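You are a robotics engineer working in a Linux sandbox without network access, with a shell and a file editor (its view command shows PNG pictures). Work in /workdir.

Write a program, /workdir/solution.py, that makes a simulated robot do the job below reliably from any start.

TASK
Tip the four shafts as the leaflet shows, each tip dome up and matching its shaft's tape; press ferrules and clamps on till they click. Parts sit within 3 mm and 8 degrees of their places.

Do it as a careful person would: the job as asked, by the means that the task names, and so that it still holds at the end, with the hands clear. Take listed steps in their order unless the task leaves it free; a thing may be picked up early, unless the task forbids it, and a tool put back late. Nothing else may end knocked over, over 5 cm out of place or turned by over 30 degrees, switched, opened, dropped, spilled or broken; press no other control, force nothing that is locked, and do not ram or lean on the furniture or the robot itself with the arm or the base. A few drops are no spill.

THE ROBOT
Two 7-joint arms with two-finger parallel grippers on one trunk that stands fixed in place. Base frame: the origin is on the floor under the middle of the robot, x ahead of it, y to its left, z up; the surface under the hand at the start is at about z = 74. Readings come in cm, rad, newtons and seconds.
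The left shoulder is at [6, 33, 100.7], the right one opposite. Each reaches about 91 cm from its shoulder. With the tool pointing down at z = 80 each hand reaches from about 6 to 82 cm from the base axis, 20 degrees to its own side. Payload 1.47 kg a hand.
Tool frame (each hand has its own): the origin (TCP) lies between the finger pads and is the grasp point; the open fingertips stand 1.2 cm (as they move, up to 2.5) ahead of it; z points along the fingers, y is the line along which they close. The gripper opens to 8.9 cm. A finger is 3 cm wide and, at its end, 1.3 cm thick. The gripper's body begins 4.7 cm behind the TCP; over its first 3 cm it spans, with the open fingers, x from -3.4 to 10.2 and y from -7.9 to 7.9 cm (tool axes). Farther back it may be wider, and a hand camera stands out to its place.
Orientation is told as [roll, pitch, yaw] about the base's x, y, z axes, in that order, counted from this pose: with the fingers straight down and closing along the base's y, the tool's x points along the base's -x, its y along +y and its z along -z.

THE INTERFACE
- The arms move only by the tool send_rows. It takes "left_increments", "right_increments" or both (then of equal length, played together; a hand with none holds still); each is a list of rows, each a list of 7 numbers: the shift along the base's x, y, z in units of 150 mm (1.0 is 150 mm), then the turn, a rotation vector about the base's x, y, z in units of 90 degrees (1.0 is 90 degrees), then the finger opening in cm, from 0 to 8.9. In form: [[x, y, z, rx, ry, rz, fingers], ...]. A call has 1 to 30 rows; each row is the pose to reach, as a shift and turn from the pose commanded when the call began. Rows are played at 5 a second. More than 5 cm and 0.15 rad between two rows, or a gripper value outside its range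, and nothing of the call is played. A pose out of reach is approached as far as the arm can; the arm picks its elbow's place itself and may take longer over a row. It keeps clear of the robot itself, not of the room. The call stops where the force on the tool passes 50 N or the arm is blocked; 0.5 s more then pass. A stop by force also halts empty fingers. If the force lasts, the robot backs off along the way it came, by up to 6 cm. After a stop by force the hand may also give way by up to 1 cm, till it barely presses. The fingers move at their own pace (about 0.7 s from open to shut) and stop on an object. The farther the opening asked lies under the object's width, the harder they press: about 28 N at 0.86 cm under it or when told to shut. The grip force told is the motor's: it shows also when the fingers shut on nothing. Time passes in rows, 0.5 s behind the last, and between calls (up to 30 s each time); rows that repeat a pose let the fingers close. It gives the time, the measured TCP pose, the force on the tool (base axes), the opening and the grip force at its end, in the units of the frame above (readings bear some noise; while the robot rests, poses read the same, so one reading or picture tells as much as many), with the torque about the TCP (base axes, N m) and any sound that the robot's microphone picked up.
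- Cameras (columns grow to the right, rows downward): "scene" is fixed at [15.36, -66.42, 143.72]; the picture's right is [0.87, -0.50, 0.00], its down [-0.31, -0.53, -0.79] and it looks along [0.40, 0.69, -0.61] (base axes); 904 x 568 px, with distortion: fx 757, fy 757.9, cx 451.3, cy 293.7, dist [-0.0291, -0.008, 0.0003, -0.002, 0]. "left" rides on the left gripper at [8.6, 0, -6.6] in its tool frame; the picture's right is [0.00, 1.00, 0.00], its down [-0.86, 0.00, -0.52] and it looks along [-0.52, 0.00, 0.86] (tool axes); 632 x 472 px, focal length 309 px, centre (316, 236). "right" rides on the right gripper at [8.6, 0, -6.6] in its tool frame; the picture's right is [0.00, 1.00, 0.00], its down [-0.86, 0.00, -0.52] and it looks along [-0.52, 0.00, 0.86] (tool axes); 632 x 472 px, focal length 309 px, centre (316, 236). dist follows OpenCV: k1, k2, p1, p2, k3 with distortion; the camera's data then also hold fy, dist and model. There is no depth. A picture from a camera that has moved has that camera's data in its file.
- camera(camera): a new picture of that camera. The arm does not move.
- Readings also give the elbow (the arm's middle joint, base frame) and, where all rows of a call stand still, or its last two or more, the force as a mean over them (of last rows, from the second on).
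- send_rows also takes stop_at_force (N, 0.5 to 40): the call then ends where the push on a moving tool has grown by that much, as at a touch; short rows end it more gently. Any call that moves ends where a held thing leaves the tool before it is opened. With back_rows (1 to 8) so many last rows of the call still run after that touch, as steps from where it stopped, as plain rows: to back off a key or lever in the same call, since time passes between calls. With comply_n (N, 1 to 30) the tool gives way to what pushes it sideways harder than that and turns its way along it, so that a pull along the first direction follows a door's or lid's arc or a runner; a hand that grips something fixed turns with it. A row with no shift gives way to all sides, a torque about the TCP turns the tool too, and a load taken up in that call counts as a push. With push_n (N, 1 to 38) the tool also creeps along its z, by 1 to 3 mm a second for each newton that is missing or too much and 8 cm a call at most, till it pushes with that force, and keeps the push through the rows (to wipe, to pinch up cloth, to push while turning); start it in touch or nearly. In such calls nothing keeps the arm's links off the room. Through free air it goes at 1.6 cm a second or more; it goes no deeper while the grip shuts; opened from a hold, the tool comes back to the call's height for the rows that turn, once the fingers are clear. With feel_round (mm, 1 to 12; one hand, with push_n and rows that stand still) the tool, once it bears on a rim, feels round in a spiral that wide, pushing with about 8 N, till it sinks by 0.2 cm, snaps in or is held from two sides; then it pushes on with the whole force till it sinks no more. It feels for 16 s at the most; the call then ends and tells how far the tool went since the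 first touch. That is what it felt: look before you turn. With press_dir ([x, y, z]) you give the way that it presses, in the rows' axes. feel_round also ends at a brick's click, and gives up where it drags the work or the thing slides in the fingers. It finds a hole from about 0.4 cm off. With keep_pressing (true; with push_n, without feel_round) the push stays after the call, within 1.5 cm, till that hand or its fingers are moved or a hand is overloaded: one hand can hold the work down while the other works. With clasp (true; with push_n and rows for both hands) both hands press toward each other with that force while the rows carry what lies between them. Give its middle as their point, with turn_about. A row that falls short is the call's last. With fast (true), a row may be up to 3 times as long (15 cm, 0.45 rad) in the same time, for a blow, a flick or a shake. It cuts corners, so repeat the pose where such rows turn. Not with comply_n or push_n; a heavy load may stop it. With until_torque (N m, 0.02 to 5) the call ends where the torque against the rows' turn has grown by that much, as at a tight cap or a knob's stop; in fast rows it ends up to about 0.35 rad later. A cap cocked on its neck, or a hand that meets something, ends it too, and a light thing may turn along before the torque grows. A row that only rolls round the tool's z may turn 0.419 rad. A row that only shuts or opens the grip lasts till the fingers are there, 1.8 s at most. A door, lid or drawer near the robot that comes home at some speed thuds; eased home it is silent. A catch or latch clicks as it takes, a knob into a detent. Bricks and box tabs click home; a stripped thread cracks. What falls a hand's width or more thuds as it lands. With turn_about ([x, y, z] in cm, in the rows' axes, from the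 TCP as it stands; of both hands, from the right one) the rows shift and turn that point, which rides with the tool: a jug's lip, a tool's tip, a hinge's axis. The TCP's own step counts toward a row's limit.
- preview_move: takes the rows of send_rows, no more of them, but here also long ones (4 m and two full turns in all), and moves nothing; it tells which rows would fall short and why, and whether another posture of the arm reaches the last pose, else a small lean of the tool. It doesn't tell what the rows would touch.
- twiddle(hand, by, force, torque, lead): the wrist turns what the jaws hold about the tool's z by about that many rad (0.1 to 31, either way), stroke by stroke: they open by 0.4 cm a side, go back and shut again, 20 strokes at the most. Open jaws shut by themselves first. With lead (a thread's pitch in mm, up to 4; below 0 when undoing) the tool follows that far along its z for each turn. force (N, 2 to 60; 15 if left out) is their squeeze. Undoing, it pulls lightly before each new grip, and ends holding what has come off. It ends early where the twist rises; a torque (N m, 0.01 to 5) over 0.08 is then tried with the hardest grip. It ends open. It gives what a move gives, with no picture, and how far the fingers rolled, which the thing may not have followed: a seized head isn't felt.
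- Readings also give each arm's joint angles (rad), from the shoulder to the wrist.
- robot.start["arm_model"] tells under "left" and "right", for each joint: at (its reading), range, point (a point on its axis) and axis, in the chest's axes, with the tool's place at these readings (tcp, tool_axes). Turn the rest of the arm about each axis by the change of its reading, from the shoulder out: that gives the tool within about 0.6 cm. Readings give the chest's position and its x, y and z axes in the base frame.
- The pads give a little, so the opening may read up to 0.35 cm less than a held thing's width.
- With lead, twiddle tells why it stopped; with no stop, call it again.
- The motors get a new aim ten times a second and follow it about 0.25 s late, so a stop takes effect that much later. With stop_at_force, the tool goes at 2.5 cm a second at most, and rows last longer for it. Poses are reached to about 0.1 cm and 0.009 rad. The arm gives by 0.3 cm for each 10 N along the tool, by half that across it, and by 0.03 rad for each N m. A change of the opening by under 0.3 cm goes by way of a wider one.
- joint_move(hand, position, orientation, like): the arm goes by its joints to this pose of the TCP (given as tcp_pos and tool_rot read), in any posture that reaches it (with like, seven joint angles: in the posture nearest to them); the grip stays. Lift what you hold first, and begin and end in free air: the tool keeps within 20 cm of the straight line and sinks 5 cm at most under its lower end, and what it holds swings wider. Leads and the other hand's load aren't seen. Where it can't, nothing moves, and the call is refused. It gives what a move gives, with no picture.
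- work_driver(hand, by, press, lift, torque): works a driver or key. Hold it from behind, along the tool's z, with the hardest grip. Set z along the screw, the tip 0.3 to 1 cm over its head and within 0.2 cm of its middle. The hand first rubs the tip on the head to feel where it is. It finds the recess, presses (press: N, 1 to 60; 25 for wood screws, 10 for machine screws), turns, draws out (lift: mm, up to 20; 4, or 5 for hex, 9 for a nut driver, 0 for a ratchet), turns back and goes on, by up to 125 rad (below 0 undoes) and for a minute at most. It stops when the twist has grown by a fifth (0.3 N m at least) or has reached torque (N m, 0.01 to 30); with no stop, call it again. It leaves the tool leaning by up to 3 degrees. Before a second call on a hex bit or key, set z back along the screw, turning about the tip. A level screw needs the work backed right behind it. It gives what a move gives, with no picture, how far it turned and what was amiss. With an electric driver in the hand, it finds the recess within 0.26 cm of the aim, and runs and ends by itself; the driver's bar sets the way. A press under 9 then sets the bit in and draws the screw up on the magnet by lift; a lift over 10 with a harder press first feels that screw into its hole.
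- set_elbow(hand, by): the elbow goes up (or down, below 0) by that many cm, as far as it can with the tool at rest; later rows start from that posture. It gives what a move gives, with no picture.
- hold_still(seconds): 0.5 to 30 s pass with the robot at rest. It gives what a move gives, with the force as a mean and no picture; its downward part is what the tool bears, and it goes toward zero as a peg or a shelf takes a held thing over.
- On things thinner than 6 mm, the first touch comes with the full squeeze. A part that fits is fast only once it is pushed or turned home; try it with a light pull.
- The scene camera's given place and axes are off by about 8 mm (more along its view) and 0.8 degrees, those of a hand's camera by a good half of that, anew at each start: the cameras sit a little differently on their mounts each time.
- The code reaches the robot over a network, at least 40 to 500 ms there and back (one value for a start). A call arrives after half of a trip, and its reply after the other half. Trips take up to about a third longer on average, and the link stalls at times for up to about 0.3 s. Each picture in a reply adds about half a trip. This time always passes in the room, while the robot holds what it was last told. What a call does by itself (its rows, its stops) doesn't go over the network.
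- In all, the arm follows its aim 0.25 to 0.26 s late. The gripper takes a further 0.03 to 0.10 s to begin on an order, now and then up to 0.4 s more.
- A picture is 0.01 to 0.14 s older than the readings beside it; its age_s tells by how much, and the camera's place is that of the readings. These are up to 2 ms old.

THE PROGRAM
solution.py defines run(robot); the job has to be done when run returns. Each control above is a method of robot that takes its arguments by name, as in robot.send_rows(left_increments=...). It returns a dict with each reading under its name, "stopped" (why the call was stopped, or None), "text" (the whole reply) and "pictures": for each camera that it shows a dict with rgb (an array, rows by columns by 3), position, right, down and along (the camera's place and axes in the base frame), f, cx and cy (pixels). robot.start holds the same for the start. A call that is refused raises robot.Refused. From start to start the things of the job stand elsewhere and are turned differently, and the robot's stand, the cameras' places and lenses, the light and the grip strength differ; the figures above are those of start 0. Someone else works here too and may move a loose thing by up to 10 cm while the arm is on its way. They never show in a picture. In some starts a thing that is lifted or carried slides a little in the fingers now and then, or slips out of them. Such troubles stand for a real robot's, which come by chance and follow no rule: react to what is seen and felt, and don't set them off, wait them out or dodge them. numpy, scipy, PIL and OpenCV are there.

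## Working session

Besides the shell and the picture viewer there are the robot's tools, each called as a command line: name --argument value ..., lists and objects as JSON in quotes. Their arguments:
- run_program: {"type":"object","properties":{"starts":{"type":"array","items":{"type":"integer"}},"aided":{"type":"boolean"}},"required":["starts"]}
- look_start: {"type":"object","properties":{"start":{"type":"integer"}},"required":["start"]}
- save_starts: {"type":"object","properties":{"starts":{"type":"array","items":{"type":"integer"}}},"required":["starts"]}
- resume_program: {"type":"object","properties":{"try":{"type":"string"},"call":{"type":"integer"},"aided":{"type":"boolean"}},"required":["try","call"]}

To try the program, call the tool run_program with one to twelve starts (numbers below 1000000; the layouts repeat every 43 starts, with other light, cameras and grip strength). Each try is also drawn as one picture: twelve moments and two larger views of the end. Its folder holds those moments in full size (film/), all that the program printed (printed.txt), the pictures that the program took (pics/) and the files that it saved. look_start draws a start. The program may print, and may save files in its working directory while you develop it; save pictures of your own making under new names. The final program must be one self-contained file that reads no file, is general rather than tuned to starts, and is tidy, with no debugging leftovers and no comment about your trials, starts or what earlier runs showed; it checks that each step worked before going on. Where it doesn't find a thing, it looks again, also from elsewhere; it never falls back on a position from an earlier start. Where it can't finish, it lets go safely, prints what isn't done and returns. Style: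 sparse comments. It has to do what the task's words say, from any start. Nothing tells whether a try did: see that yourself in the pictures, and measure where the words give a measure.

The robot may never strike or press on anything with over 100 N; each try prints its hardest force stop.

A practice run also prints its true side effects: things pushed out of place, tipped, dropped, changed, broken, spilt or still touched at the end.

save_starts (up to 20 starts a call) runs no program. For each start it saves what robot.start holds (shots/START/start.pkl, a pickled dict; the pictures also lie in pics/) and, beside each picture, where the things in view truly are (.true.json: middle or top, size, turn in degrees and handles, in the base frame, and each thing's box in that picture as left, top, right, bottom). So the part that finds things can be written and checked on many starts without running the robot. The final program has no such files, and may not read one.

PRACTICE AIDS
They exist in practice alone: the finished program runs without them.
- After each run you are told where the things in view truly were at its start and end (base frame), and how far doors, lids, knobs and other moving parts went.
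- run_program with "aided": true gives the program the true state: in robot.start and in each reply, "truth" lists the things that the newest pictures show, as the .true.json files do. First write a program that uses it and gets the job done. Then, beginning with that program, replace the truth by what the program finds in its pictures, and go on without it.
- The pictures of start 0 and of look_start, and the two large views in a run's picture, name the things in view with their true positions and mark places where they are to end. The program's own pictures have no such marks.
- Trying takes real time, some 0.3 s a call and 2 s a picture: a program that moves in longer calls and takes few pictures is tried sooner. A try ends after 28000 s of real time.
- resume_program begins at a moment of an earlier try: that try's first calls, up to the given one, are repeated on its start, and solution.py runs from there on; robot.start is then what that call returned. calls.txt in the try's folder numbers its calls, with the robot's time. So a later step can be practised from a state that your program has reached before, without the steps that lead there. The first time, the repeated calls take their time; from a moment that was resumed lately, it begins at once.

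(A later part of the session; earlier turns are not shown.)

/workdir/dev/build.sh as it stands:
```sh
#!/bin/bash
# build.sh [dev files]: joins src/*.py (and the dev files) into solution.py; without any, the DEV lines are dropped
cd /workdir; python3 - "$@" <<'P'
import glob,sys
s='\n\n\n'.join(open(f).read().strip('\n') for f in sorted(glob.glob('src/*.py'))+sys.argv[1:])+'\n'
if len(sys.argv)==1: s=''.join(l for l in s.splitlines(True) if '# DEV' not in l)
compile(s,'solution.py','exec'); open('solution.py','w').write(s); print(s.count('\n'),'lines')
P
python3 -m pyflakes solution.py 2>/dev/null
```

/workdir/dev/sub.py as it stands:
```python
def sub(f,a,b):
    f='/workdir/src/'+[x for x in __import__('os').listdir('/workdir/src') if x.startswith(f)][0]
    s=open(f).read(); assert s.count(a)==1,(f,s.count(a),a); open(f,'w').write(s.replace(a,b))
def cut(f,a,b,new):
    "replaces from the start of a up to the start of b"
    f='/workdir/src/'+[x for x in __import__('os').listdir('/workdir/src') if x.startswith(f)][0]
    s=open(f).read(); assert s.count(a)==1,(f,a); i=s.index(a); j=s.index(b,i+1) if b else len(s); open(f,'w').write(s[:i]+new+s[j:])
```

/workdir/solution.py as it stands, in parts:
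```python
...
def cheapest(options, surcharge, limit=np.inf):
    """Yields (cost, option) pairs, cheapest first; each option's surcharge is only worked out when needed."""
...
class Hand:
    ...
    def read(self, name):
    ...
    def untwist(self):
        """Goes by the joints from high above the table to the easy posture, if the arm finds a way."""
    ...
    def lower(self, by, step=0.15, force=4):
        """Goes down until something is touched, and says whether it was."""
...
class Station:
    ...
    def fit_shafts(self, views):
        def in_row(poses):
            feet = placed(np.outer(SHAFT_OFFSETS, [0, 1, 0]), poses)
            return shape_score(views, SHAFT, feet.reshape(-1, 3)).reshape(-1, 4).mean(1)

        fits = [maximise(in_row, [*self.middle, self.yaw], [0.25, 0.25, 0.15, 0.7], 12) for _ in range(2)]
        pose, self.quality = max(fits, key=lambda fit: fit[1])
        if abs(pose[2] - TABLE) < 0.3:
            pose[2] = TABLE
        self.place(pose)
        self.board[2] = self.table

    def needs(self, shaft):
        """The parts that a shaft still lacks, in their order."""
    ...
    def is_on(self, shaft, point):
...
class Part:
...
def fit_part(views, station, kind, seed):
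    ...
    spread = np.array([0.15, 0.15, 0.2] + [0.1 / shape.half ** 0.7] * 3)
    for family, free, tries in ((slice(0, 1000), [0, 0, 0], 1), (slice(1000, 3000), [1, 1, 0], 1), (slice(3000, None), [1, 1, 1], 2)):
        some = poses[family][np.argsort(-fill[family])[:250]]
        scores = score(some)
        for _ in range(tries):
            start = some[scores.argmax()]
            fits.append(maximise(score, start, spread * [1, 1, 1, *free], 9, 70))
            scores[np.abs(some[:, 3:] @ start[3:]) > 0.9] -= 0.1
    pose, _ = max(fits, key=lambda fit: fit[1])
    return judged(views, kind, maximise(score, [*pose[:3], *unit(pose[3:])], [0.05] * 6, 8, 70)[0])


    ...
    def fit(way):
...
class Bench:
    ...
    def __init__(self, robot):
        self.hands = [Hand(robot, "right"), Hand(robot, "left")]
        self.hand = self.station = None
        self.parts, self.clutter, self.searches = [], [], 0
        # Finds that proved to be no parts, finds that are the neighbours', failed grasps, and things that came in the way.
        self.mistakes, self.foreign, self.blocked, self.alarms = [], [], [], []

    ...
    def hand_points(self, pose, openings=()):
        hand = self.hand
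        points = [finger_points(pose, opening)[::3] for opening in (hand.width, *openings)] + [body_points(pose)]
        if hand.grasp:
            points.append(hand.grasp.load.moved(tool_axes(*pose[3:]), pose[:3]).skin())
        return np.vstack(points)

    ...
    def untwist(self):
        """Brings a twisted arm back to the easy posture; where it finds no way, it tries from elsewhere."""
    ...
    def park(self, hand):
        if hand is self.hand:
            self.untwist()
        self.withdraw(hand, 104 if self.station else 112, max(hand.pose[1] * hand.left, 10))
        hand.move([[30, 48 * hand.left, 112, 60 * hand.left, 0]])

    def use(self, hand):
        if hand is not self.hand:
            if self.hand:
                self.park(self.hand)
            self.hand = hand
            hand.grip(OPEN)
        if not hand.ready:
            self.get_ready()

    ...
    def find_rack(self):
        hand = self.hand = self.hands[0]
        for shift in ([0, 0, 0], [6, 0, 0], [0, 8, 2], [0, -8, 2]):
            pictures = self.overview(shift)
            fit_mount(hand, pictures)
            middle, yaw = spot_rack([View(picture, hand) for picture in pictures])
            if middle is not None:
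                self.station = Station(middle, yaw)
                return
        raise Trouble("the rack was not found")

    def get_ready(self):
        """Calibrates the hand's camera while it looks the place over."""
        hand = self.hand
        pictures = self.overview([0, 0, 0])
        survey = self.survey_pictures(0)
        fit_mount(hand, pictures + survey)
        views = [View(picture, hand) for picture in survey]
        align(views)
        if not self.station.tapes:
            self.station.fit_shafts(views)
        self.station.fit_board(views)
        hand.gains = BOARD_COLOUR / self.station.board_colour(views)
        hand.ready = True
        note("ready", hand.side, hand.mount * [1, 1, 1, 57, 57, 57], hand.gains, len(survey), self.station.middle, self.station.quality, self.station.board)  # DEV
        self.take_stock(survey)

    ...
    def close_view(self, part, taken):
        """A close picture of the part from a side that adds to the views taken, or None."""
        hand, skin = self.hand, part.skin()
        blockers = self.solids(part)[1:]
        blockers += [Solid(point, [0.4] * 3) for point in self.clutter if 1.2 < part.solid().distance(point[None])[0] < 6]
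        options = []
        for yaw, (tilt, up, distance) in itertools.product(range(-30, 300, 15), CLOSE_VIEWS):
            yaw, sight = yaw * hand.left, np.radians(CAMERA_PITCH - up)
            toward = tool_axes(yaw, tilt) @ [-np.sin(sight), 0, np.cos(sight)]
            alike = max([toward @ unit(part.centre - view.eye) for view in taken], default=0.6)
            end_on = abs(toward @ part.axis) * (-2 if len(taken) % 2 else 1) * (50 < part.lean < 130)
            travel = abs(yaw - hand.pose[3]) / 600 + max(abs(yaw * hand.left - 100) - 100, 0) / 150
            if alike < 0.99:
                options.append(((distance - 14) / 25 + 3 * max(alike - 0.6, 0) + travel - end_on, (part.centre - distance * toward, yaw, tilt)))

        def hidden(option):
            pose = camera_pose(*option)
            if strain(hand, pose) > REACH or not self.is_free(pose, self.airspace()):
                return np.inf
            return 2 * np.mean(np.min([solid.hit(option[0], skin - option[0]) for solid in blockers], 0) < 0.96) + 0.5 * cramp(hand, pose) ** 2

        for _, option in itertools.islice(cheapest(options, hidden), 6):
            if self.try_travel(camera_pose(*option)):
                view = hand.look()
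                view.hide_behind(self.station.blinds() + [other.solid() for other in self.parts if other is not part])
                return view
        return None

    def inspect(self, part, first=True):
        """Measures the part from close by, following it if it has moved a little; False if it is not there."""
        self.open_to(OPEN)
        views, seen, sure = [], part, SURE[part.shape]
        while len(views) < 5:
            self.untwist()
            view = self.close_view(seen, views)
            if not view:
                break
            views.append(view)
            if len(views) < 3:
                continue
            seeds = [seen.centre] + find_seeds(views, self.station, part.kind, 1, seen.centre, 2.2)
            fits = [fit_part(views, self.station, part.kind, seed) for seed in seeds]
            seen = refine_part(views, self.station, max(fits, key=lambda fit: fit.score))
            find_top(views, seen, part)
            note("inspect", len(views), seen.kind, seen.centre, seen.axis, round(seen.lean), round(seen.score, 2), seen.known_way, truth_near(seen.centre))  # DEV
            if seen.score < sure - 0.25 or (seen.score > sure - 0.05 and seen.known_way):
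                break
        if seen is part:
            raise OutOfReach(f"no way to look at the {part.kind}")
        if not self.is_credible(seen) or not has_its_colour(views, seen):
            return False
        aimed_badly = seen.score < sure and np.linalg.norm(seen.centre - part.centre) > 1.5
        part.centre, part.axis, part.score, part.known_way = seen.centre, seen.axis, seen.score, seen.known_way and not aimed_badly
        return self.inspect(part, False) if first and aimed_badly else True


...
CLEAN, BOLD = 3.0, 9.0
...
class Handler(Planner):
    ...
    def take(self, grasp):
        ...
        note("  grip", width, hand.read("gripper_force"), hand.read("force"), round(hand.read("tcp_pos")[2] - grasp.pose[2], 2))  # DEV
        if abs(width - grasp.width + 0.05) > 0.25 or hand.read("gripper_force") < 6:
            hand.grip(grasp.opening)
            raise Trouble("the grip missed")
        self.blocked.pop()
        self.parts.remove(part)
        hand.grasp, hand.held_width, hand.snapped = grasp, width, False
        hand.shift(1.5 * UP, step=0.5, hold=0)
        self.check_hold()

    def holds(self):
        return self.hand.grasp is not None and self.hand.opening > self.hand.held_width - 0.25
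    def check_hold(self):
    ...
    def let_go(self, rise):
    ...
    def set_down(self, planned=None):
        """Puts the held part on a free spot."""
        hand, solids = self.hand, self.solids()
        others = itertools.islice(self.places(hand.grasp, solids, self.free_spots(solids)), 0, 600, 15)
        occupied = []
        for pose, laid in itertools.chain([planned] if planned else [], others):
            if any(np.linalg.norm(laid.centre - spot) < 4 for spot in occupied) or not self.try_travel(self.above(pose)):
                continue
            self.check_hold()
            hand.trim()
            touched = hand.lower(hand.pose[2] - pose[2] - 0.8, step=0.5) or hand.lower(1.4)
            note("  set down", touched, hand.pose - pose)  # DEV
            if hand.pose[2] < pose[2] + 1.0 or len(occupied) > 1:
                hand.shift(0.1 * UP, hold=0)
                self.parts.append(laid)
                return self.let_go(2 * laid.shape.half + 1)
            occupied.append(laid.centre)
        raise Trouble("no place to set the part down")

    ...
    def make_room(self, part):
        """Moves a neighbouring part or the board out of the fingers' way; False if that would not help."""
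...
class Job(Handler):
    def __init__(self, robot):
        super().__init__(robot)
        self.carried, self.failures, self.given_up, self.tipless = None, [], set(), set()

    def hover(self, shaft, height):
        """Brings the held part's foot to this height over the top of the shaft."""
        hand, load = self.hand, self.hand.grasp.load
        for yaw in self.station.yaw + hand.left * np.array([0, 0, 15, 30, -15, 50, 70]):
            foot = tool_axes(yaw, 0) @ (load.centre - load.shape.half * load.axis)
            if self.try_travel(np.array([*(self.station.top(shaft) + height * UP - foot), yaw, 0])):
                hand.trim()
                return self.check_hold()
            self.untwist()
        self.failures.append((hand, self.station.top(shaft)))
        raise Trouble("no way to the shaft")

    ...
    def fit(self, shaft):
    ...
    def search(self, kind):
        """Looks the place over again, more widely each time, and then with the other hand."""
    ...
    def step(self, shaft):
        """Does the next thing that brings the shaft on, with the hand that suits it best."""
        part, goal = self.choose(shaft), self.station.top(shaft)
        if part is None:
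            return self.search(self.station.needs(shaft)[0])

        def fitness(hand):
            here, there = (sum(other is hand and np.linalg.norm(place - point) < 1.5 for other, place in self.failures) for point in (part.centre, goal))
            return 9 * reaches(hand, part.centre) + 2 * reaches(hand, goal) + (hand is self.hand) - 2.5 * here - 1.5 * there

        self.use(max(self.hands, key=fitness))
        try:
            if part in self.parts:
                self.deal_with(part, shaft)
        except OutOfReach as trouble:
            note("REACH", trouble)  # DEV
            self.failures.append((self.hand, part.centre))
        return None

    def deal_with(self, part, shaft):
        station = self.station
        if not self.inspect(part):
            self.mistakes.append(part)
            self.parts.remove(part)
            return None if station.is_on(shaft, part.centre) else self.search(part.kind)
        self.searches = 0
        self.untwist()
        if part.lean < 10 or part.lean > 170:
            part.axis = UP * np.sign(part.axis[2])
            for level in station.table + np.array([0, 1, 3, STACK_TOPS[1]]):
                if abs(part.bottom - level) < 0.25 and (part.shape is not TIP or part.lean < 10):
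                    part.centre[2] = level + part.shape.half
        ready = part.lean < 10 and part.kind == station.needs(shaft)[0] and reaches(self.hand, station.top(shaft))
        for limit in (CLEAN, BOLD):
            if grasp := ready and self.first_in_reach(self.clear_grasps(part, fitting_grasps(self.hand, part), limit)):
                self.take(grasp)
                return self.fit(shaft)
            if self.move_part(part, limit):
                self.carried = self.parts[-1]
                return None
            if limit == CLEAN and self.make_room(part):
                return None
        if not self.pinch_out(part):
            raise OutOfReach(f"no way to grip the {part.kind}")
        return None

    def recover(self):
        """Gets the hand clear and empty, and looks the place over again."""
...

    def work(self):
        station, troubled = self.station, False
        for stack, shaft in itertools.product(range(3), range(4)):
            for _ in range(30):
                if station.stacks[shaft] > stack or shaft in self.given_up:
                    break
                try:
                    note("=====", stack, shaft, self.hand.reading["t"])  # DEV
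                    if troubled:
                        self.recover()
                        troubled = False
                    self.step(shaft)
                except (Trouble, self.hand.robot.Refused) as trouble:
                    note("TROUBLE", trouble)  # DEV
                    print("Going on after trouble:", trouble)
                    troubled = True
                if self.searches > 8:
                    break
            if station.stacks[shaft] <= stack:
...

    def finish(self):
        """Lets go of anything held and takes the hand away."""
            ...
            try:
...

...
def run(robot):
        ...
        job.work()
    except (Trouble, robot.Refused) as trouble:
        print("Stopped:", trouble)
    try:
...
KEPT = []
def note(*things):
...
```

```bash
cd /workdir; cat > /tmp/e.py <<'E'
exec(open('/workdir/dev/sub.py').read())
sub('g_','itertools.islice(cheapest(options, hidden), 6)','itertools.islice(cheapest(options, hidden), 0, 36, 3)')
sub('g_','        self.hand = self.station = None\n','        self.hand, self.station = self.hands[0], None\n')
sub('g_','''        if hand is self.hand:
            self.untwist()''','''        if hand is self.hand and self.station:
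            self.untwist()''')
sub('g_','''            if self.hand:
                self.park(self.hand)
''','''            self.park(self.hand)
''')
sub('g_','        hand = self.hand = self.hands[0]\n','        hand = self.hand\n')
sub('g_',' self.station.quality,','')
sub('e_','pose, self.quality = max','pose, _ = max')
sub('i_','''            touched = hand.lower(hand.pose[2] - pose[2] - 0.8, step=0.5) or hand.lower(1.4)
            note("  set down", touched, hand.pose - pose)  # DEV
''','''            if not hand.lower(hand.pose[2] - pose[2] - 0.8, step=0.5):
                hand.lower(1.4)
            note("  set down", hand.pose - pose)  # DEV
''')
sub('i_','''                return self.let_go(2 * laid.shape.half + 1)
''','''                self.let_go(2 * laid.shape.half + 1)
                return
''')
sub('j_','''        self.carried, self.failures, self.given_up, self.tipless = None, [], set(), set()
''','''        self.carried, self.failures, self.tipless, self.troubled = None, [], set(), False
        # Fitting shapes to a picture that shows too little ends in one of the last two.
        self.setbacks = (Trouble, robot.Refused, ValueError, cv2.error)
''')
sub('j_','''                return self.check_hold()
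''','''                self.check_hold()
                return
''')
sub('j_','''            return self.search(self.station.needs(shaft)[0])
''','''            self.search(self.station.needs(shaft)[0])
            return
''')
sub('j_','''            self.failures.append((self.hand, part.centre))
        return None
''','''            self.failures.append((self.hand, part.centre))
''')
sub('j_','''        except OutOfReach as trouble:
            note("REACH", trouble)  # DEV
''','''        except OutOfReach:
            note("REACH", __import__("sys").exc_info()[1])  # DEV
''')
sub('j_','''    def deal_with(self, part, shaft):
''','''    def deal_with(self, part, shaft):
        """Fits the part if it stands ready; otherwise turns it over, moves it or makes room round it."""
''')
sub('j_','''            return None if station.is_on(shaft, part.centre) else self.search(part.kind)
''','''            if not station.is_on(shaft, part.centre):
                self.search(part.kind)
            return
''')
sub('j_','''                return self.fit(shaft)
''','''                self.fit(shaft)
                return
''')
sub('j_','''                self.carried = self.parts[-1]
                return None
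            if limit == CLEAN and self.make_room(part):
                return None
''','''                self.carried = self.parts[-1]
                return
            if limit == CLEAN and self.make_room(part):
                return
''')
sub('j_','''{part.kind}")
        return None
''','''{part.kind}")
''')
cut('j_','    def work(self):','    def finish(','''    def build_up(self, shaft, stack):
        """Works on the shaft until it bears this many parts; False if that is given up."""
        self.searches = 0
        for _ in range(26):
            if self.station.stacks[shaft] >= stack or self.searches > 8:
                break
            try:
                note("=====", stack - 1, shaft, self.hand.reading["t"])  # DEV
                if self.troubled:
                    self.recover()
                    self.troubled = False
                self.step(shaft)
            except self.setbacks as trouble:
                note("TROUBLE", trouble, "" if isinstance(trouble, Trouble) else __import__("traceback").format_exc())  # DEV
                print("Going on after trouble:", trouble)
                self.troubled = True
        return self.station.stacks[shaft] >= stack

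    def work(self):
        """Follows the leaflet's steps, and then once more for any shaft that had to be passed over."""
        for _ in range(2):
            shafts = range(4)
            for stack in (1, 2, 3):
                shafts = [shaft for shaft in shafts if self.build_up(shaft, stack)]

''')
sub('j_','''    except (Trouble, robot.Refused) as trouble:
        print("Stopped''','''    except job.setbacks as trouble:
        print("Stopped''')
sub('j_','''    except (Trouble, robot.Refused) as trouble:
        print("The hand''','''    except job.setbacks as trouble:
        print("The hand''')
E
python3 /tmp/e.py; dev/build.sh; python3 - <<'E'
import ast,re,collections
src=open('/workdir/solution.py').read(); t=ast.parse(src)
words=collections.Counter(re.findall(r'[A-Za-z_]\w*',src))
for n in ast.walk(t):
    if isinstance(n,(ast.FunctionDef,ast.ClassDef)) and words[n.name]<2: print('unused def',n.name)
    if isinstance(n,ast.FunctionDef):
        st={x.id for x in ast.walk(n) if isinstance(x,ast.Name) and isinstance(x.ctx,ast.Store)}|{a.arg for a in n.args.args}
        ld={x.id for x in ast.walk(n) if isinstance(x,ast.Name) and isinstance(x.ctx,ast.Load)}
        if st-ld-{'_','self'}: print('unused local',n.name,st-ld-{'_'})
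at={x.attr for x in ast.walk(t) if isinstance(x,ast.Attribute) and isinstance(x.ctx,ast.Store)}-{x.attr for x in ast.walk(t) if isinstance(x,ast.Attribute) and isinstance(x.ctx,ast.Load)}
print('attrs',at)
g={x.id for n in t.body if isinstance(n,ast.Assign) for x in ast.walk(n) if isinstance(x,ast.Name) and isinstance(x.ctx,ast.Store)}
print([x for x in g if words[x]<2])
import builtins
allst={x.id for x in ast.walk(t) if isinstance(x,ast.Name) and isinstance(x.ctx,ast.Store)}|{a.arg for a in ast.walk(t) if isinstance(a,ast.arg)}|{n.name for n in ast.walk(t) if isinstance(n,(ast.FunctionDef,ast.ClassDef,ast.ExceptHandler))}
print('undefined',{x.id for x in ast.walk(t) if isinstance(x,ast.Name)}-allst-set(dir(builtins)))
print(collections.Counter(len(l)//10*10 for l in src.splitlines() if len(l)>=130), re.findall(r'note|truth|DEV|KEPT',src))
E
awk 'length>150{print FILENAME":"FNR": "length}' src/*.py | head -0; grep -n "#" solution.py | cut -c1-160
```

```text
1927 lines
unused local sight_shafts {'value'}
unused def run
unused local first_in_reach {'cost'}
unused local plan_move {'cost'}
attrs set()
[]
undefined {'contextlib', 'itertools', 'heapq', 'functools', 'np', 'Rotation', 'cv2'}
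Counter({130: 31, 140: 17, 150: 2}) []
11:# Lengths are in cm and angles in degrees. A hand's pose is (x, y, z, yaw, tilt): its fingers
12:# close along a level line, and a positive tilt lowers its camera.
18:# Straight stretches of an open finger's outline as its camera sees it, in tool axes.
25:# Joint angles with the elbow out in front, from which the whole work place is in easy reach.
103:# By log(red / green), log(green / blue) and log(red), once the board's wood has this colour:
535:# A shaft's stack counts its ferrule, tip and clamp; these are the heights of its top.
868:        # On a standing tip the lit top parts from the wall at the rim, and a dome shows no edge above that.
906:# Close views, as the hand's tilt, how far above the picture's middle the part shows, and its distance.
908:# How well the pictures bear out a part that is plainly there, and one that barely shows.
921:        # Finds that proved to be no parts, finds that are the neighbours', failed grasps, and things that came in the way.
1165:# How high above an upright part's foot the fingertips may hold it for fitting, best first.
1167:# The most that a grasp may cost: as a rule, and when nothing else is left.
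1553:# Views of a shaft's top, as the hand's tilt, the camera's elevation and its distance.
1599:        # Fitting shapes to a picture that shows too little ends in one of the last two.
1741:                # The ring is round the tip: set free between the fingers, the clamp finds its own way down.
```

```bash
cd /workdir; ls; ls src dev; wc -l src/* solution.py; cat dev/build.sh; grep -n "value" src/j_job.py | head -20; grep -n "cost" src/h_grasp.py | head -30
```

```text
dev
pics
runs
shots
solution.py
src
start0
dev:
ba.py
build.sh
cases.py
collect.py
crops.py
dev.py
dragtest.py
exp1.py
exp2.py
exp3.py
exp4.py
exp5.py
faults.py
geo.py
kin.py
lib0.py
load.py
meas.py
mont.py
ortho.py
pinchtest.py
report.py
show.sh
spoil.py
sub.py

src:
a_core.py
b_hand.py
c_shapes.py
d_space.py
e_station.py
f_parts.py
g_bench.py
h_grasp.py
i_handle.py
j_job.py
    96 src/a_core.py
   295 src/b_hand.py
    61 src/c_shapes.py
    71 src/d_space.py
   163 src/e_station.py
   211 src/f_parts.py
   261 src/g_bench.py
   218 src/h_grasp.py
   174 src/i_handle.py
   390 src/j_job.py
  1927 solution.py
  3867 total
#!/bin/bash
# build.sh [dev files]: joins src/*.py (and the dev files) into solution.py; without any, the DEV lines are dropped
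cd /workdir; python3 - "$@" <<'P'
import glob,sys
s='\n\n\n'.join(open(f).read().strip('\n') for f in sorted(glob.glob('src/*.py'))+sys.argv[1:])+'\n'
if len(sys.argv)==1: s=''.join(l for l in s.splitlines(True) if '# DEV' not in l)
compile(s,'solution.py','exec'); open('solution.py','w').write(s); print(s.count('\n'),'lines')
P
python3 -m pyflakes solution.py 2>/dev/null
17:    shift, value = max((maximise(score, np.zeros(3), [spread] * 3, 12) for spread in (0.08, 0.2)), key=lambda fit: fit[1])
18:    note("  shafts", shift, round(value, 2))  # DEV
33:    change, value = max(fits, key=lambda fit: fit[1])
34:    note("  load", load.kind, change * [1, 1, 1, 57], round(value, 2))  # DEV
36:    return Part(load.kind, centre, axis, value)
4:# The most that a grasp may cost: as a rule, and when nothing else is left.
42:    """Holds from straight above on an upright part, each with its cost."""
45:        cost = awkward(hand, yaw * hand.left) + across ** 2 + height - heights[0] + 0.4 * (1.5 - spare)
46:        yield cost, Grasp(part, yaw * hand.left, 0, across, part.shape.half - height, spare)
64:        swings = {np.sign(lean) * final - lean: cost for final, cost in finals.items()} if turning else {0: abs(tilt) / 60}
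66:            swings.update({-swing: cost for swing, cost in swings.items()})
67:        swings = {swing: cost for swing, cost in swings.items() if TILTS[0] - 3 <= tilt + swing <= TILTS[1] + 3}
75:        for swing, cost in swings.items():
77:            cost = (cost + awkward(hand, yaw) + 3 * (1 - np.minimum(held, 1)) ** 2 + 1.5 * np.maximum(fall + 0.1, 0)
80:                k = np.where((gap > least) & (held > 0.3) & (fall < 0.7), cost, np.inf).argmin()
82:                    yield cost[k] + 0.4 * (1.5 - spare), Grasp(part, yaw, tilt, across[k], depth[k], spare, swing)
93:        """What it costs that the hand comes near things; infinite if it would touch them."""
112:        """What it costs that like grasps have failed at this place."""
133:        for cost, grasp in itertools.islice(grasps, 0, 60, 5):
136:                note("plan", round(cost, 2), grasp.pose, grasp.load.centre, grasp.opening)  # DEV
141:        """The level places with the most room round them, each with its cost."""
161:            cost = awkward(hand, yaw) + 0.8 * (1 + laid.axis @ self.station.axes[:, 0]) * (50 < laid.lean < 130)
162:            options += [(cost + room, (np.array([*(spot - laid.centre)[:2], spot[2] + sink, yaw, tilt]), spot)) for room, spot in spots]
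173:        for cost, grasp in self.clear_grasps(part, moving_grasps(self.hand, part, turning), limit):
185:                    note("plan move", turning, round(cost, 2), grasp.pose, grasp.load.centre, "gap", round(grasp.gap, 2), grasp.swing, pose, laid.centre, laid.axis)  # DEV
```

```bash
cd /workdir; cat src/j_job.py
```

```text
SHAFT_SHAPES = (SHAFT, FERRULED_SHAFT, TIPPED_SHAFT, SHAFT_FOOT)
TIP_SEAT = STACK_TOPS[1] + TIP.half
# Views of a shaft's top, as the hand's tilt, the camera's elevation and its distance.
LEVEL_VIEWS = [(50, 7, 12), (40, 6.5, 14), (55, 9, 11)]
WINDOW_VIEWS = [(25, 22, 15), (10, 37, 15)]


def sight_shafts(view, station, shaft):
    """Where the view shows the foot of a shaft, judged from the whole row."""
    def score(shifts):
        sums = 0
        for k, (foot, stack) in enumerate(zip(station.shafts, station.stacks)):
            contour = SHAFT_SHAPES[stack].contour(view.eye, foot + shifts, UP + 0 * shifts)
            sums = sums + np.array(view.match(contour)) * (2 if k == shaft else 1)
        return sums[0] / (sums[1] + 20) - 0.1 * (shifts ** 2).sum(1)

    shift, value = max((maximise(score, np.zeros(3), [spread] * 3, 12) for spread in (0.08, 0.2)), key=lambda fit: fit[1])
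    note("  shafts", shift, round(value, 2))  # DEV
    return station.shafts[shaft] + shift


def sight_load(view, load):
    """The held part in the tool's frame, as the view shows it."""
    def varied(changes):
        return load.centre + changes[:, :3], Rotation.from_rotvec(np.outer(changes[:, 3], [0, 1, 0])).apply(load.axis)

    def score(changes):
        centres, axes = varied(changes)
        doubt = np.log1p((changes / [0.3, 0.08, 0.1, 0.02]) ** 2).sum(1)
        return shape_score([view], load.shape, view.tcp + centres @ view.tool.T, axes @ view.tool.T, load.kind) - 0.008 * doubt

    fits = [maximise(score, [0, 0, slid, 0], np.array([0.1, 0.05, 0.05, 0.01]) * wide, 12) for slid, wide in ((0, 0.6), (0, 1.5), (0, 4), (0.6, 3))]
    change, value = max(fits, key=lambda fit: fit[1])
    note("  load", load.kind, change * [1, 1, 1, 57], round(value, 2))  # DEV
    (centre,), (axis,) = varied(change[None])
    return Part(load.kind, centre, axis, value)


def shows_tip_in_clamp(view, foot):
    """Whether the clamp's windows show something much darker than the ferrule where the tip belongs."""
    toward = heading(view.eye - foot)
    wall = foot + np.array([0.66 * turn(toward + angle)[:, 0] for angle in range(-55, 56, 5)])
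    tip, ferrule = (np.percentile(view.colour(wall[:, None] + np.outer(heights, UP)).min(-1).mean(1), 85) for heights in ((7.9, 8.0, 8.1), (6.9, 7.2, 7.5)))
    note("  window", round(tip, 2), round(ferrule, 2))  # DEV
    return tip < 0.65 * ferrule


class Job(Handler):
    def __init__(self, robot):
        super().__init__(robot)
        self.carried, self.failures, self.tipless, self.troubled = None, [], set(), False
        # Fitting shapes to a picture that shows too little ends in one of the last two.
        self.setbacks = (Trouble, robot.Refused, ValueError, cv2.error)

    def hover(self, shaft, height):
        """Brings the held part's foot to this height over the top of the shaft."""
        hand, load = self.hand, self.hand.grasp.load
        for yaw in self.station.yaw + hand.left * np.array([0, 0, 15, 30, -15, 50, 70]):
            foot = tool_axes(yaw, 0) @ (load.centre - load.shape.half * load.axis)
            if self.try_travel(np.array([*(self.station.top(shaft) + height * UP - foot), yaw, 0])):
                hand.trim()
                self.check_hold()
                return
            self.untwist()
        self.failures.append((hand, self.station.top(shaft)))
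        raise Trouble("no way to the shaft")

    def aim(self, shaft, heights):
        """Looks and comes down to each height in turn; returns where the TCP will be when part and shaft meet."""
        hand, station, contacts = self.hand, self.station, []
        hand.move([hand.pose], hold=3)
        for height in heights + heights[-1:] * 2:
            view = hand.look()
            load = sight_load(view, hand.grasp.load)
            held = load.moved(view.tool, view.tcp)
            view.hide_behind([held.solid()])
            top = sight_shafts(view, station, shaft) + station.top(shaft) - station.shafts[shaft]
            contacts.append(hand.pose[:3] + top - held.centre + held.shape.half * held.axis)
            note("aim", contacts[-1] - hand.pose[:3], contacts[-1], truth_near(held.centre), held.centre)  # DEV
            contact = np.median(contacts, 0)
            hand.move([[*(contact + height * UP), *hand.pose[3:]]], step=0.5, hold=2)
            self.check_hold()
            if len(contacts) >= len(heights) and np.linalg.norm((contacts[-1] - contact)[:2]) < 0.08:
                break
        return contact, load

    def fit_ferrule(self, shaft):
        hand = self.hand
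        self.hover(shaft, 1.3)
        self.aim(shaft, [0.8, 0.5])
        hand.lower(2.0, step=0.2)
        if not hand.snapped:
            hand.press(12, 1, feel_round=4)
        hand.press(12 if hand.snapped else 16)
        if not hand.snapped:
            hand.shift(3 * UP, step=0.5)
            raise Trouble("the ferrule did not click")
        self.let_go(3)

    def tip_offset(self, shaft):
        """How far the tip is seen to sit from the shaft's axis; infinite if it is not seen there."""
        hand, view = self.hand, self.hand.look()
        if hand.grasp:
            view.hide_behind([hand.grasp.load.moved(view.tool, view.tcp).solid()])
        seat = sight_shafts(view, self.station, shaft) + TIP_SEAT * UP
        tip = Part(self.station.tapes[shaft], seat, UP, 0)
        centre, score = sight_part(view, tip, 0.6)
        note("  tip on shaft", centre - seat, round(score, 2), truth_near(seat))  # DEV
        return np.linalg.norm(centre - seat) if score > 0.38 and has_its_colour([view], tip) else np.inf

    def centre_tip(self, middle, squeeze):
        """Two pinches at right angles, on tip and ferrule together, centre the one on the other."""
        hand = self.hand
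        level, yaw = middle[2] + finger_reach(1.4) - 1.1, hand.pose[3]
        for pinch in (yaw + 90 * hand.left, yaw):
            hand.move([[*middle[:2], level + 2.2, *hand.pose[3:]], [*middle[:2], level + 2.2, pinch, 0]])
            hand.trim()
            hand.move([[*middle[:2], level + 2.0, pinch, 0]], hold=0)
            if hand.lower(2.0, step=0.4):
                raise Trouble("the fingers met the tip")
            for width in (squeeze, 1.7, 2.8):
                hand.grip(width)
        hand.shift(2.5 * UP, step=1.0)

    def fit_tip(self, shaft):
        hand = self.hand
        self.hover(shaft, 1.3)
        _, load = self.aim(shaft, [0.7, 0.4])
        if not hand.lower(1.0, step=0.12, force=3):
            raise Trouble("the tip did not meet the ferrule")
        hand.shift(0.05 * UP, hold=0)
        middle = hand.pose[:3] + hand.axes @ load.centre
        self.let_go(1.0)
        for squeeze in (0.75, 0.45):
            self.centre_tip(middle, squeeze)
            offset = self.tip_offset(shaft)
            if not 0.14 < offset < 0.6:
                break
        if offset > 0.25:
            raise Trouble("the tip does not sit in the middle")

    def doubt_tip(self, shaft, axis=UP):
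        """Counts the shaft's tip as loose again."""
        station = self.station
        station.stacks[shaft] = 1
        self.parts.append(Part(station.tapes[shaft], station.shafts[shaft] + TIP_SEAT * UP, axis, 0, known_way=axis[2] < 0))

    def side_view(self, shaft, attitudes):
        """A picture of the shaft's top from the side, by whichever hand gets there."""
        seat = self.station.shafts[shaft] + TIP_SEAT * UP
        for hand in sorted(self.hands, key=lambda hand: hand is not self.hand):
            self.use(hand)
            self.open_to(OPEN)
            self.untwist()
            for (tilt, rise, distance), swing in itertools.product(attitudes, (0, -20, 20, -40)):
                yaw, rise = self.station.yaw + swing * hand.left, np.radians(rise)
                pose = camera_pose(seat + distance * turn(yaw) @ [-np.cos(rise), 0, np.sin(rise)], yaw, tilt)
                if self.is_free(pose, self.airspace()) and self.try_travel(pose):
                    return hand.look()
        raise Trouble("no way to look at the shaft from the side")

    def check_dome(self, shaft):
        """Looks at the tip's profile; if its flat side is up, it must come off again."""
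        votes = 0
        for first in range(len(LEVEL_VIEWS)):
            view = self.side_view(shaft, LEVEL_VIEWS[first:] + LEVEL_VIEWS[:first])
            votes += dome_profile(view, Part(self.station.tapes[shaft], sight_shafts(view, self.station, shaft) + (TIP_SEAT + 0.05) * UP, UP, 0))
            note("DOME", len(KEPT) - 1, self.station.tapes[shaft], round(votes, 2), truth_near(self.station.top(shaft)))  # DEV
            if abs(votes) > 0.5:
                break
        if votes < 0:
            self.doubt_tip(shaft, -UP)

    def press_shut(self, level):
        """Presses with the shut fingers on a clamp whose top is at this level."""
        hand = self.hand
        hand.grip(0)
        hand.lower(hand.pose[2] - finger_reach(0) - level + 0.5, step=0.25)
        hand.press(14)
        hand.shift(2.5 * UP, step=1.0)

    def fit_clamp(self, shaft):
        hand = self.hand
        for nudge in (0, 0.1, -0.1, 0):
            self.hover(shaft, 2.4)
            if self.tip_offset(shaft) > 0.3:
                self.doubt_tip(shaft)
                raise Trouble("the tip is not in its place")
            contact, _ = self.aim(shaft, [1.0, 0.6, 0.4])
            if nudge:
                hand.shift(nudge * hand.axes[:, 0])
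            hand.lower(2.0, step=0.15, force=3)
            depth = contact[2] - hand.pose[2]
            note("CLAMP first", round(depth, 2))  # DEV
            if depth < 1.3:
                depth = contact[2] - hand.press(8, 5)
                note("CLAMP pressed", round(depth, 2))  # DEV
            if 0.5 < depth < 1.3:
                # The ring is round the tip: set free between the fingers, the clamp finds its own way down.
                hand.grip(hand.held_width + 0.4)
                hand.trim()
                hand.move([[*hand.pose[:2], self.station.table + STACK_TOPS[3] + 0.9 + finger_reach(2), *hand.pose[3:]]], hold=2)
                hand.grip(hand.held_width - 0.55)
                note("CLAMP freed", hand.opening)  # DEV
                if not self.holds():
                    hand.grasp = None
                    self.press_shut(self.station.table + STACK_TOPS[3])
                    break
            elif depth >= 1.3:
                hand.lower(4.0 - depth, step=0.25, force=5)
                hand.press(12)
                if not hand.snapped:
                    hand.press(18)
                note("CLAMP end", round(contact[2] - hand.pose[2], 2), hand.snapped)  # DEV
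                if hand.snapped:
                    self.let_go(3)
                    break
            hand.move([[*hand.pose[:2], contact[2] + 2.4, *hand.pose[3:]]], step=0.3)
        if not hand.snapped:
            raise Trouble("the clamp did not click")

    def check_clamp(self, shaft):
        """Looks whether the tip is still under the clamp. The clamp stays on in any case, as it would take the ferrule along."""
        for attitudes in (WINDOW_VIEWS, WINDOW_VIEWS[::-1]):
            view = self.side_view(shaft, attitudes)
            if shows_tip_in_clamp(view, sight_shafts(view, self.station, shaft)):
                return
        self.tipless.add(shaft)

    def fit(self, shaft):
        hand, station = self.hand, self.station
        kind, stack = hand.grasp.part.kind, station.stacks[shaft]
        perch = Part(kind, station.top(shaft) + shape_of(kind).half * UP, UP, 0)
        try:
            (self.fit_ferrule, self.fit_tip, self.fit_clamp)[stack](shaft)
        except Trouble:
            if hand.snapped and hand.grasp:
                self.let_go(3)
            if not self.holds():
                self.parts.append(perch)
            raise
        station.stacks[shaft] += 1
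        if stack:
            (self.check_dome if stack == 1 else self.check_clamp)(shaft)

    def choose(self, shaft):
        """The part to deal with next for this shaft, or None if none is known."""
        station, perched = self.station, self.perched()
        own = [part for part in perched if station.is_on(shaft, part.centre)]
        if own:
            return max(own, key=lambda part: part.centre[2] + part.shape.half)

        def effort(part):
            failed = sum(np.linalg.norm(place - part.centre) < 1.5 for _, place in self.failures)
            return 20 * (part.lean > 10 and (part.lean < 170 or part.known_way)) + 30 * failed + np.linalg.norm(part.centre - station.top(shaft))

        found = [part for part in self.parts if part.kind == station.needs(shaft)[0] and part not in perched]
        return self.carried if self.carried in found else min(found, key=effort, default=None)

    def search(self, kind):
        """Looks the place over again, more widely each time, and then with the other hand."""
        if self.searches == 4:
            self.foreign = [part for part in self.foreign if part.kind != kind]
        if self.searches % 3 == 2:
            self.use(self.hands[self.hand is self.hands[0]])
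        self.survey(2 * (self.searches % 3))
        self.searches += 1

    def step(self, shaft):
        """Does the next thing that brings the shaft on, with the hand that suits it best."""
        part, goal = self.choose(shaft), self.station.top(shaft)
        if part is None:
            self.search(self.station.needs(shaft)[0])
            return

        def fitness(hand):
            here, there = (sum(other is hand and np.linalg.norm(place - point) < 1.5 for other, place in self.failures) for point in (part.centre, goal))
            return 9 * reaches(hand, part.centre) + 2 * reaches(hand, goal) + (hand is self.hand) - 2.5 * here - 1.5 * there

        self.use(max(self.hands, key=fitness))
        try:
            if part in self.parts:
                self.deal_with(part, shaft)
        except OutOfReach:
            note("REACH", __import__("sys").exc_info()[1])  # DEV
            self.failures.append((self.hand, part.centre))

    def deal_with(self, part, shaft):
        """Fits the part if it stands ready; otherwise turns it over, moves it or makes room round it."""
        station = self.station
        if not self.inspect(part):
            self.mistakes.append(part)
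            self.parts.remove(part)
            if not station.is_on(shaft, part.centre):
                self.search(part.kind)
            return
        self.searches = 0
        self.untwist()
        if part.lean < 10 or part.lean > 170:
            part.axis = UP * np.sign(part.axis[2])
            for level in station.table + np.array([0, 1, 3, STACK_TOPS[1]]):
                if abs(part.bottom - level) < 0.25 and (part.shape is not TIP or part.lean < 10):
                    part.centre[2] = level + part.shape.half
        ready = part.lean < 10 and part.kind == station.needs(shaft)[0] and reaches(self.hand, station.top(shaft))
        for limit in (CLEAN, BOLD):
            if grasp := ready and self.first_in_reach(self.clear_grasps(part, fitting_grasps(self.hand, part), limit)):
                self.take(grasp)
                self.fit(shaft)
                return
            if self.move_part(part, limit):
                self.carried = self.parts[-1]
                return
            if limit == CLEAN and self.make_room(part):
                return
        if not self.pinch_out(part):
            raise OutOfReach(f"no way to grip the {part.kind}")

    def recover(self):
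        """Gets the hand clear and empty, and looks the place over again."""
        hand = self.hand
        if not self.holds():
            hand.grasp = None
            hand.grip(max(hand.width, hand.opening + 0.8))
        self.rise()
        if hand.grasp:
            self.untwist()
            self.set_down()
        self.survey()

    def build_up(self, shaft, stack):
        """Works on the shaft until it bears this many parts; False if that is given up."""
        self.searches = 0
        for _ in range(26):
            if self.station.stacks[shaft] >= stack or self.searches > 8:
                break
            try:
                note("=====", stack - 1, shaft, self.hand.reading["t"])  # DEV
                if self.troubled:
                    self.recover()
                    self.troubled = False
                self.step(shaft)
            except self.setbacks as trouble:
                note("TROUBLE", trouble, "" if isinstance(trouble, Trouble) else __import__("traceback").format_exc())  # DEV
                print("Going on after trouble:", trouble)
                self.troubled = True
        return self.station.stacks[shaft] >= stack

    def work(self):
        """Follows the leaflet's steps, and then once more for any shaft that had to be passed over."""
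        for _ in range(2):
            shafts = range(4)
            for stack in (1, 2, 3):
                shafts = [shaft for shaft in shafts if self.build_up(shaft, stack)]

    def finish(self):
        """Lets go of anything held and takes the hand away."""
        hand = self.hand
        if self.holds():
            try:
                self.rise()
                self.set_down()
            except Trouble:
                hand.lower(hand.pose[2] - self.station.table, step=0.5)
                self.let_go(3)
        self.park(hand)

    def lacks(self):
        """What is not done, in words."""
        if not self.station or not self.station.tapes:
            return ["no shaft was tipped"]
        return [f"the shaft with the {tape} tape lacks its " + ", ".join("tip" if kind == tape else kind for kind in needs)
                for shaft, tape in enumerate(self.station.tapes) if (needs := self.station.needs(shaft) + [tape] * (shaft in self.tipless))]


def run(robot):
    job = Job(robot)
    try:
        for hand in job.hands:
            job.park(hand)
        job.find_rack()
        job.use(job.hands[int(job.station.middle[1] > 2)])
        job.work()
    except job.setbacks as trouble:
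        print("Stopped:", trouble)
    try:
        job.finish()
    except job.setbacks as trouble:
        print("The hand could not be parked:", trouble)
    lacks = job.lacks()
    print("Not done: " + "; ".join(lacks) if lacks else "All four shafts are tipped and clamped.")
```

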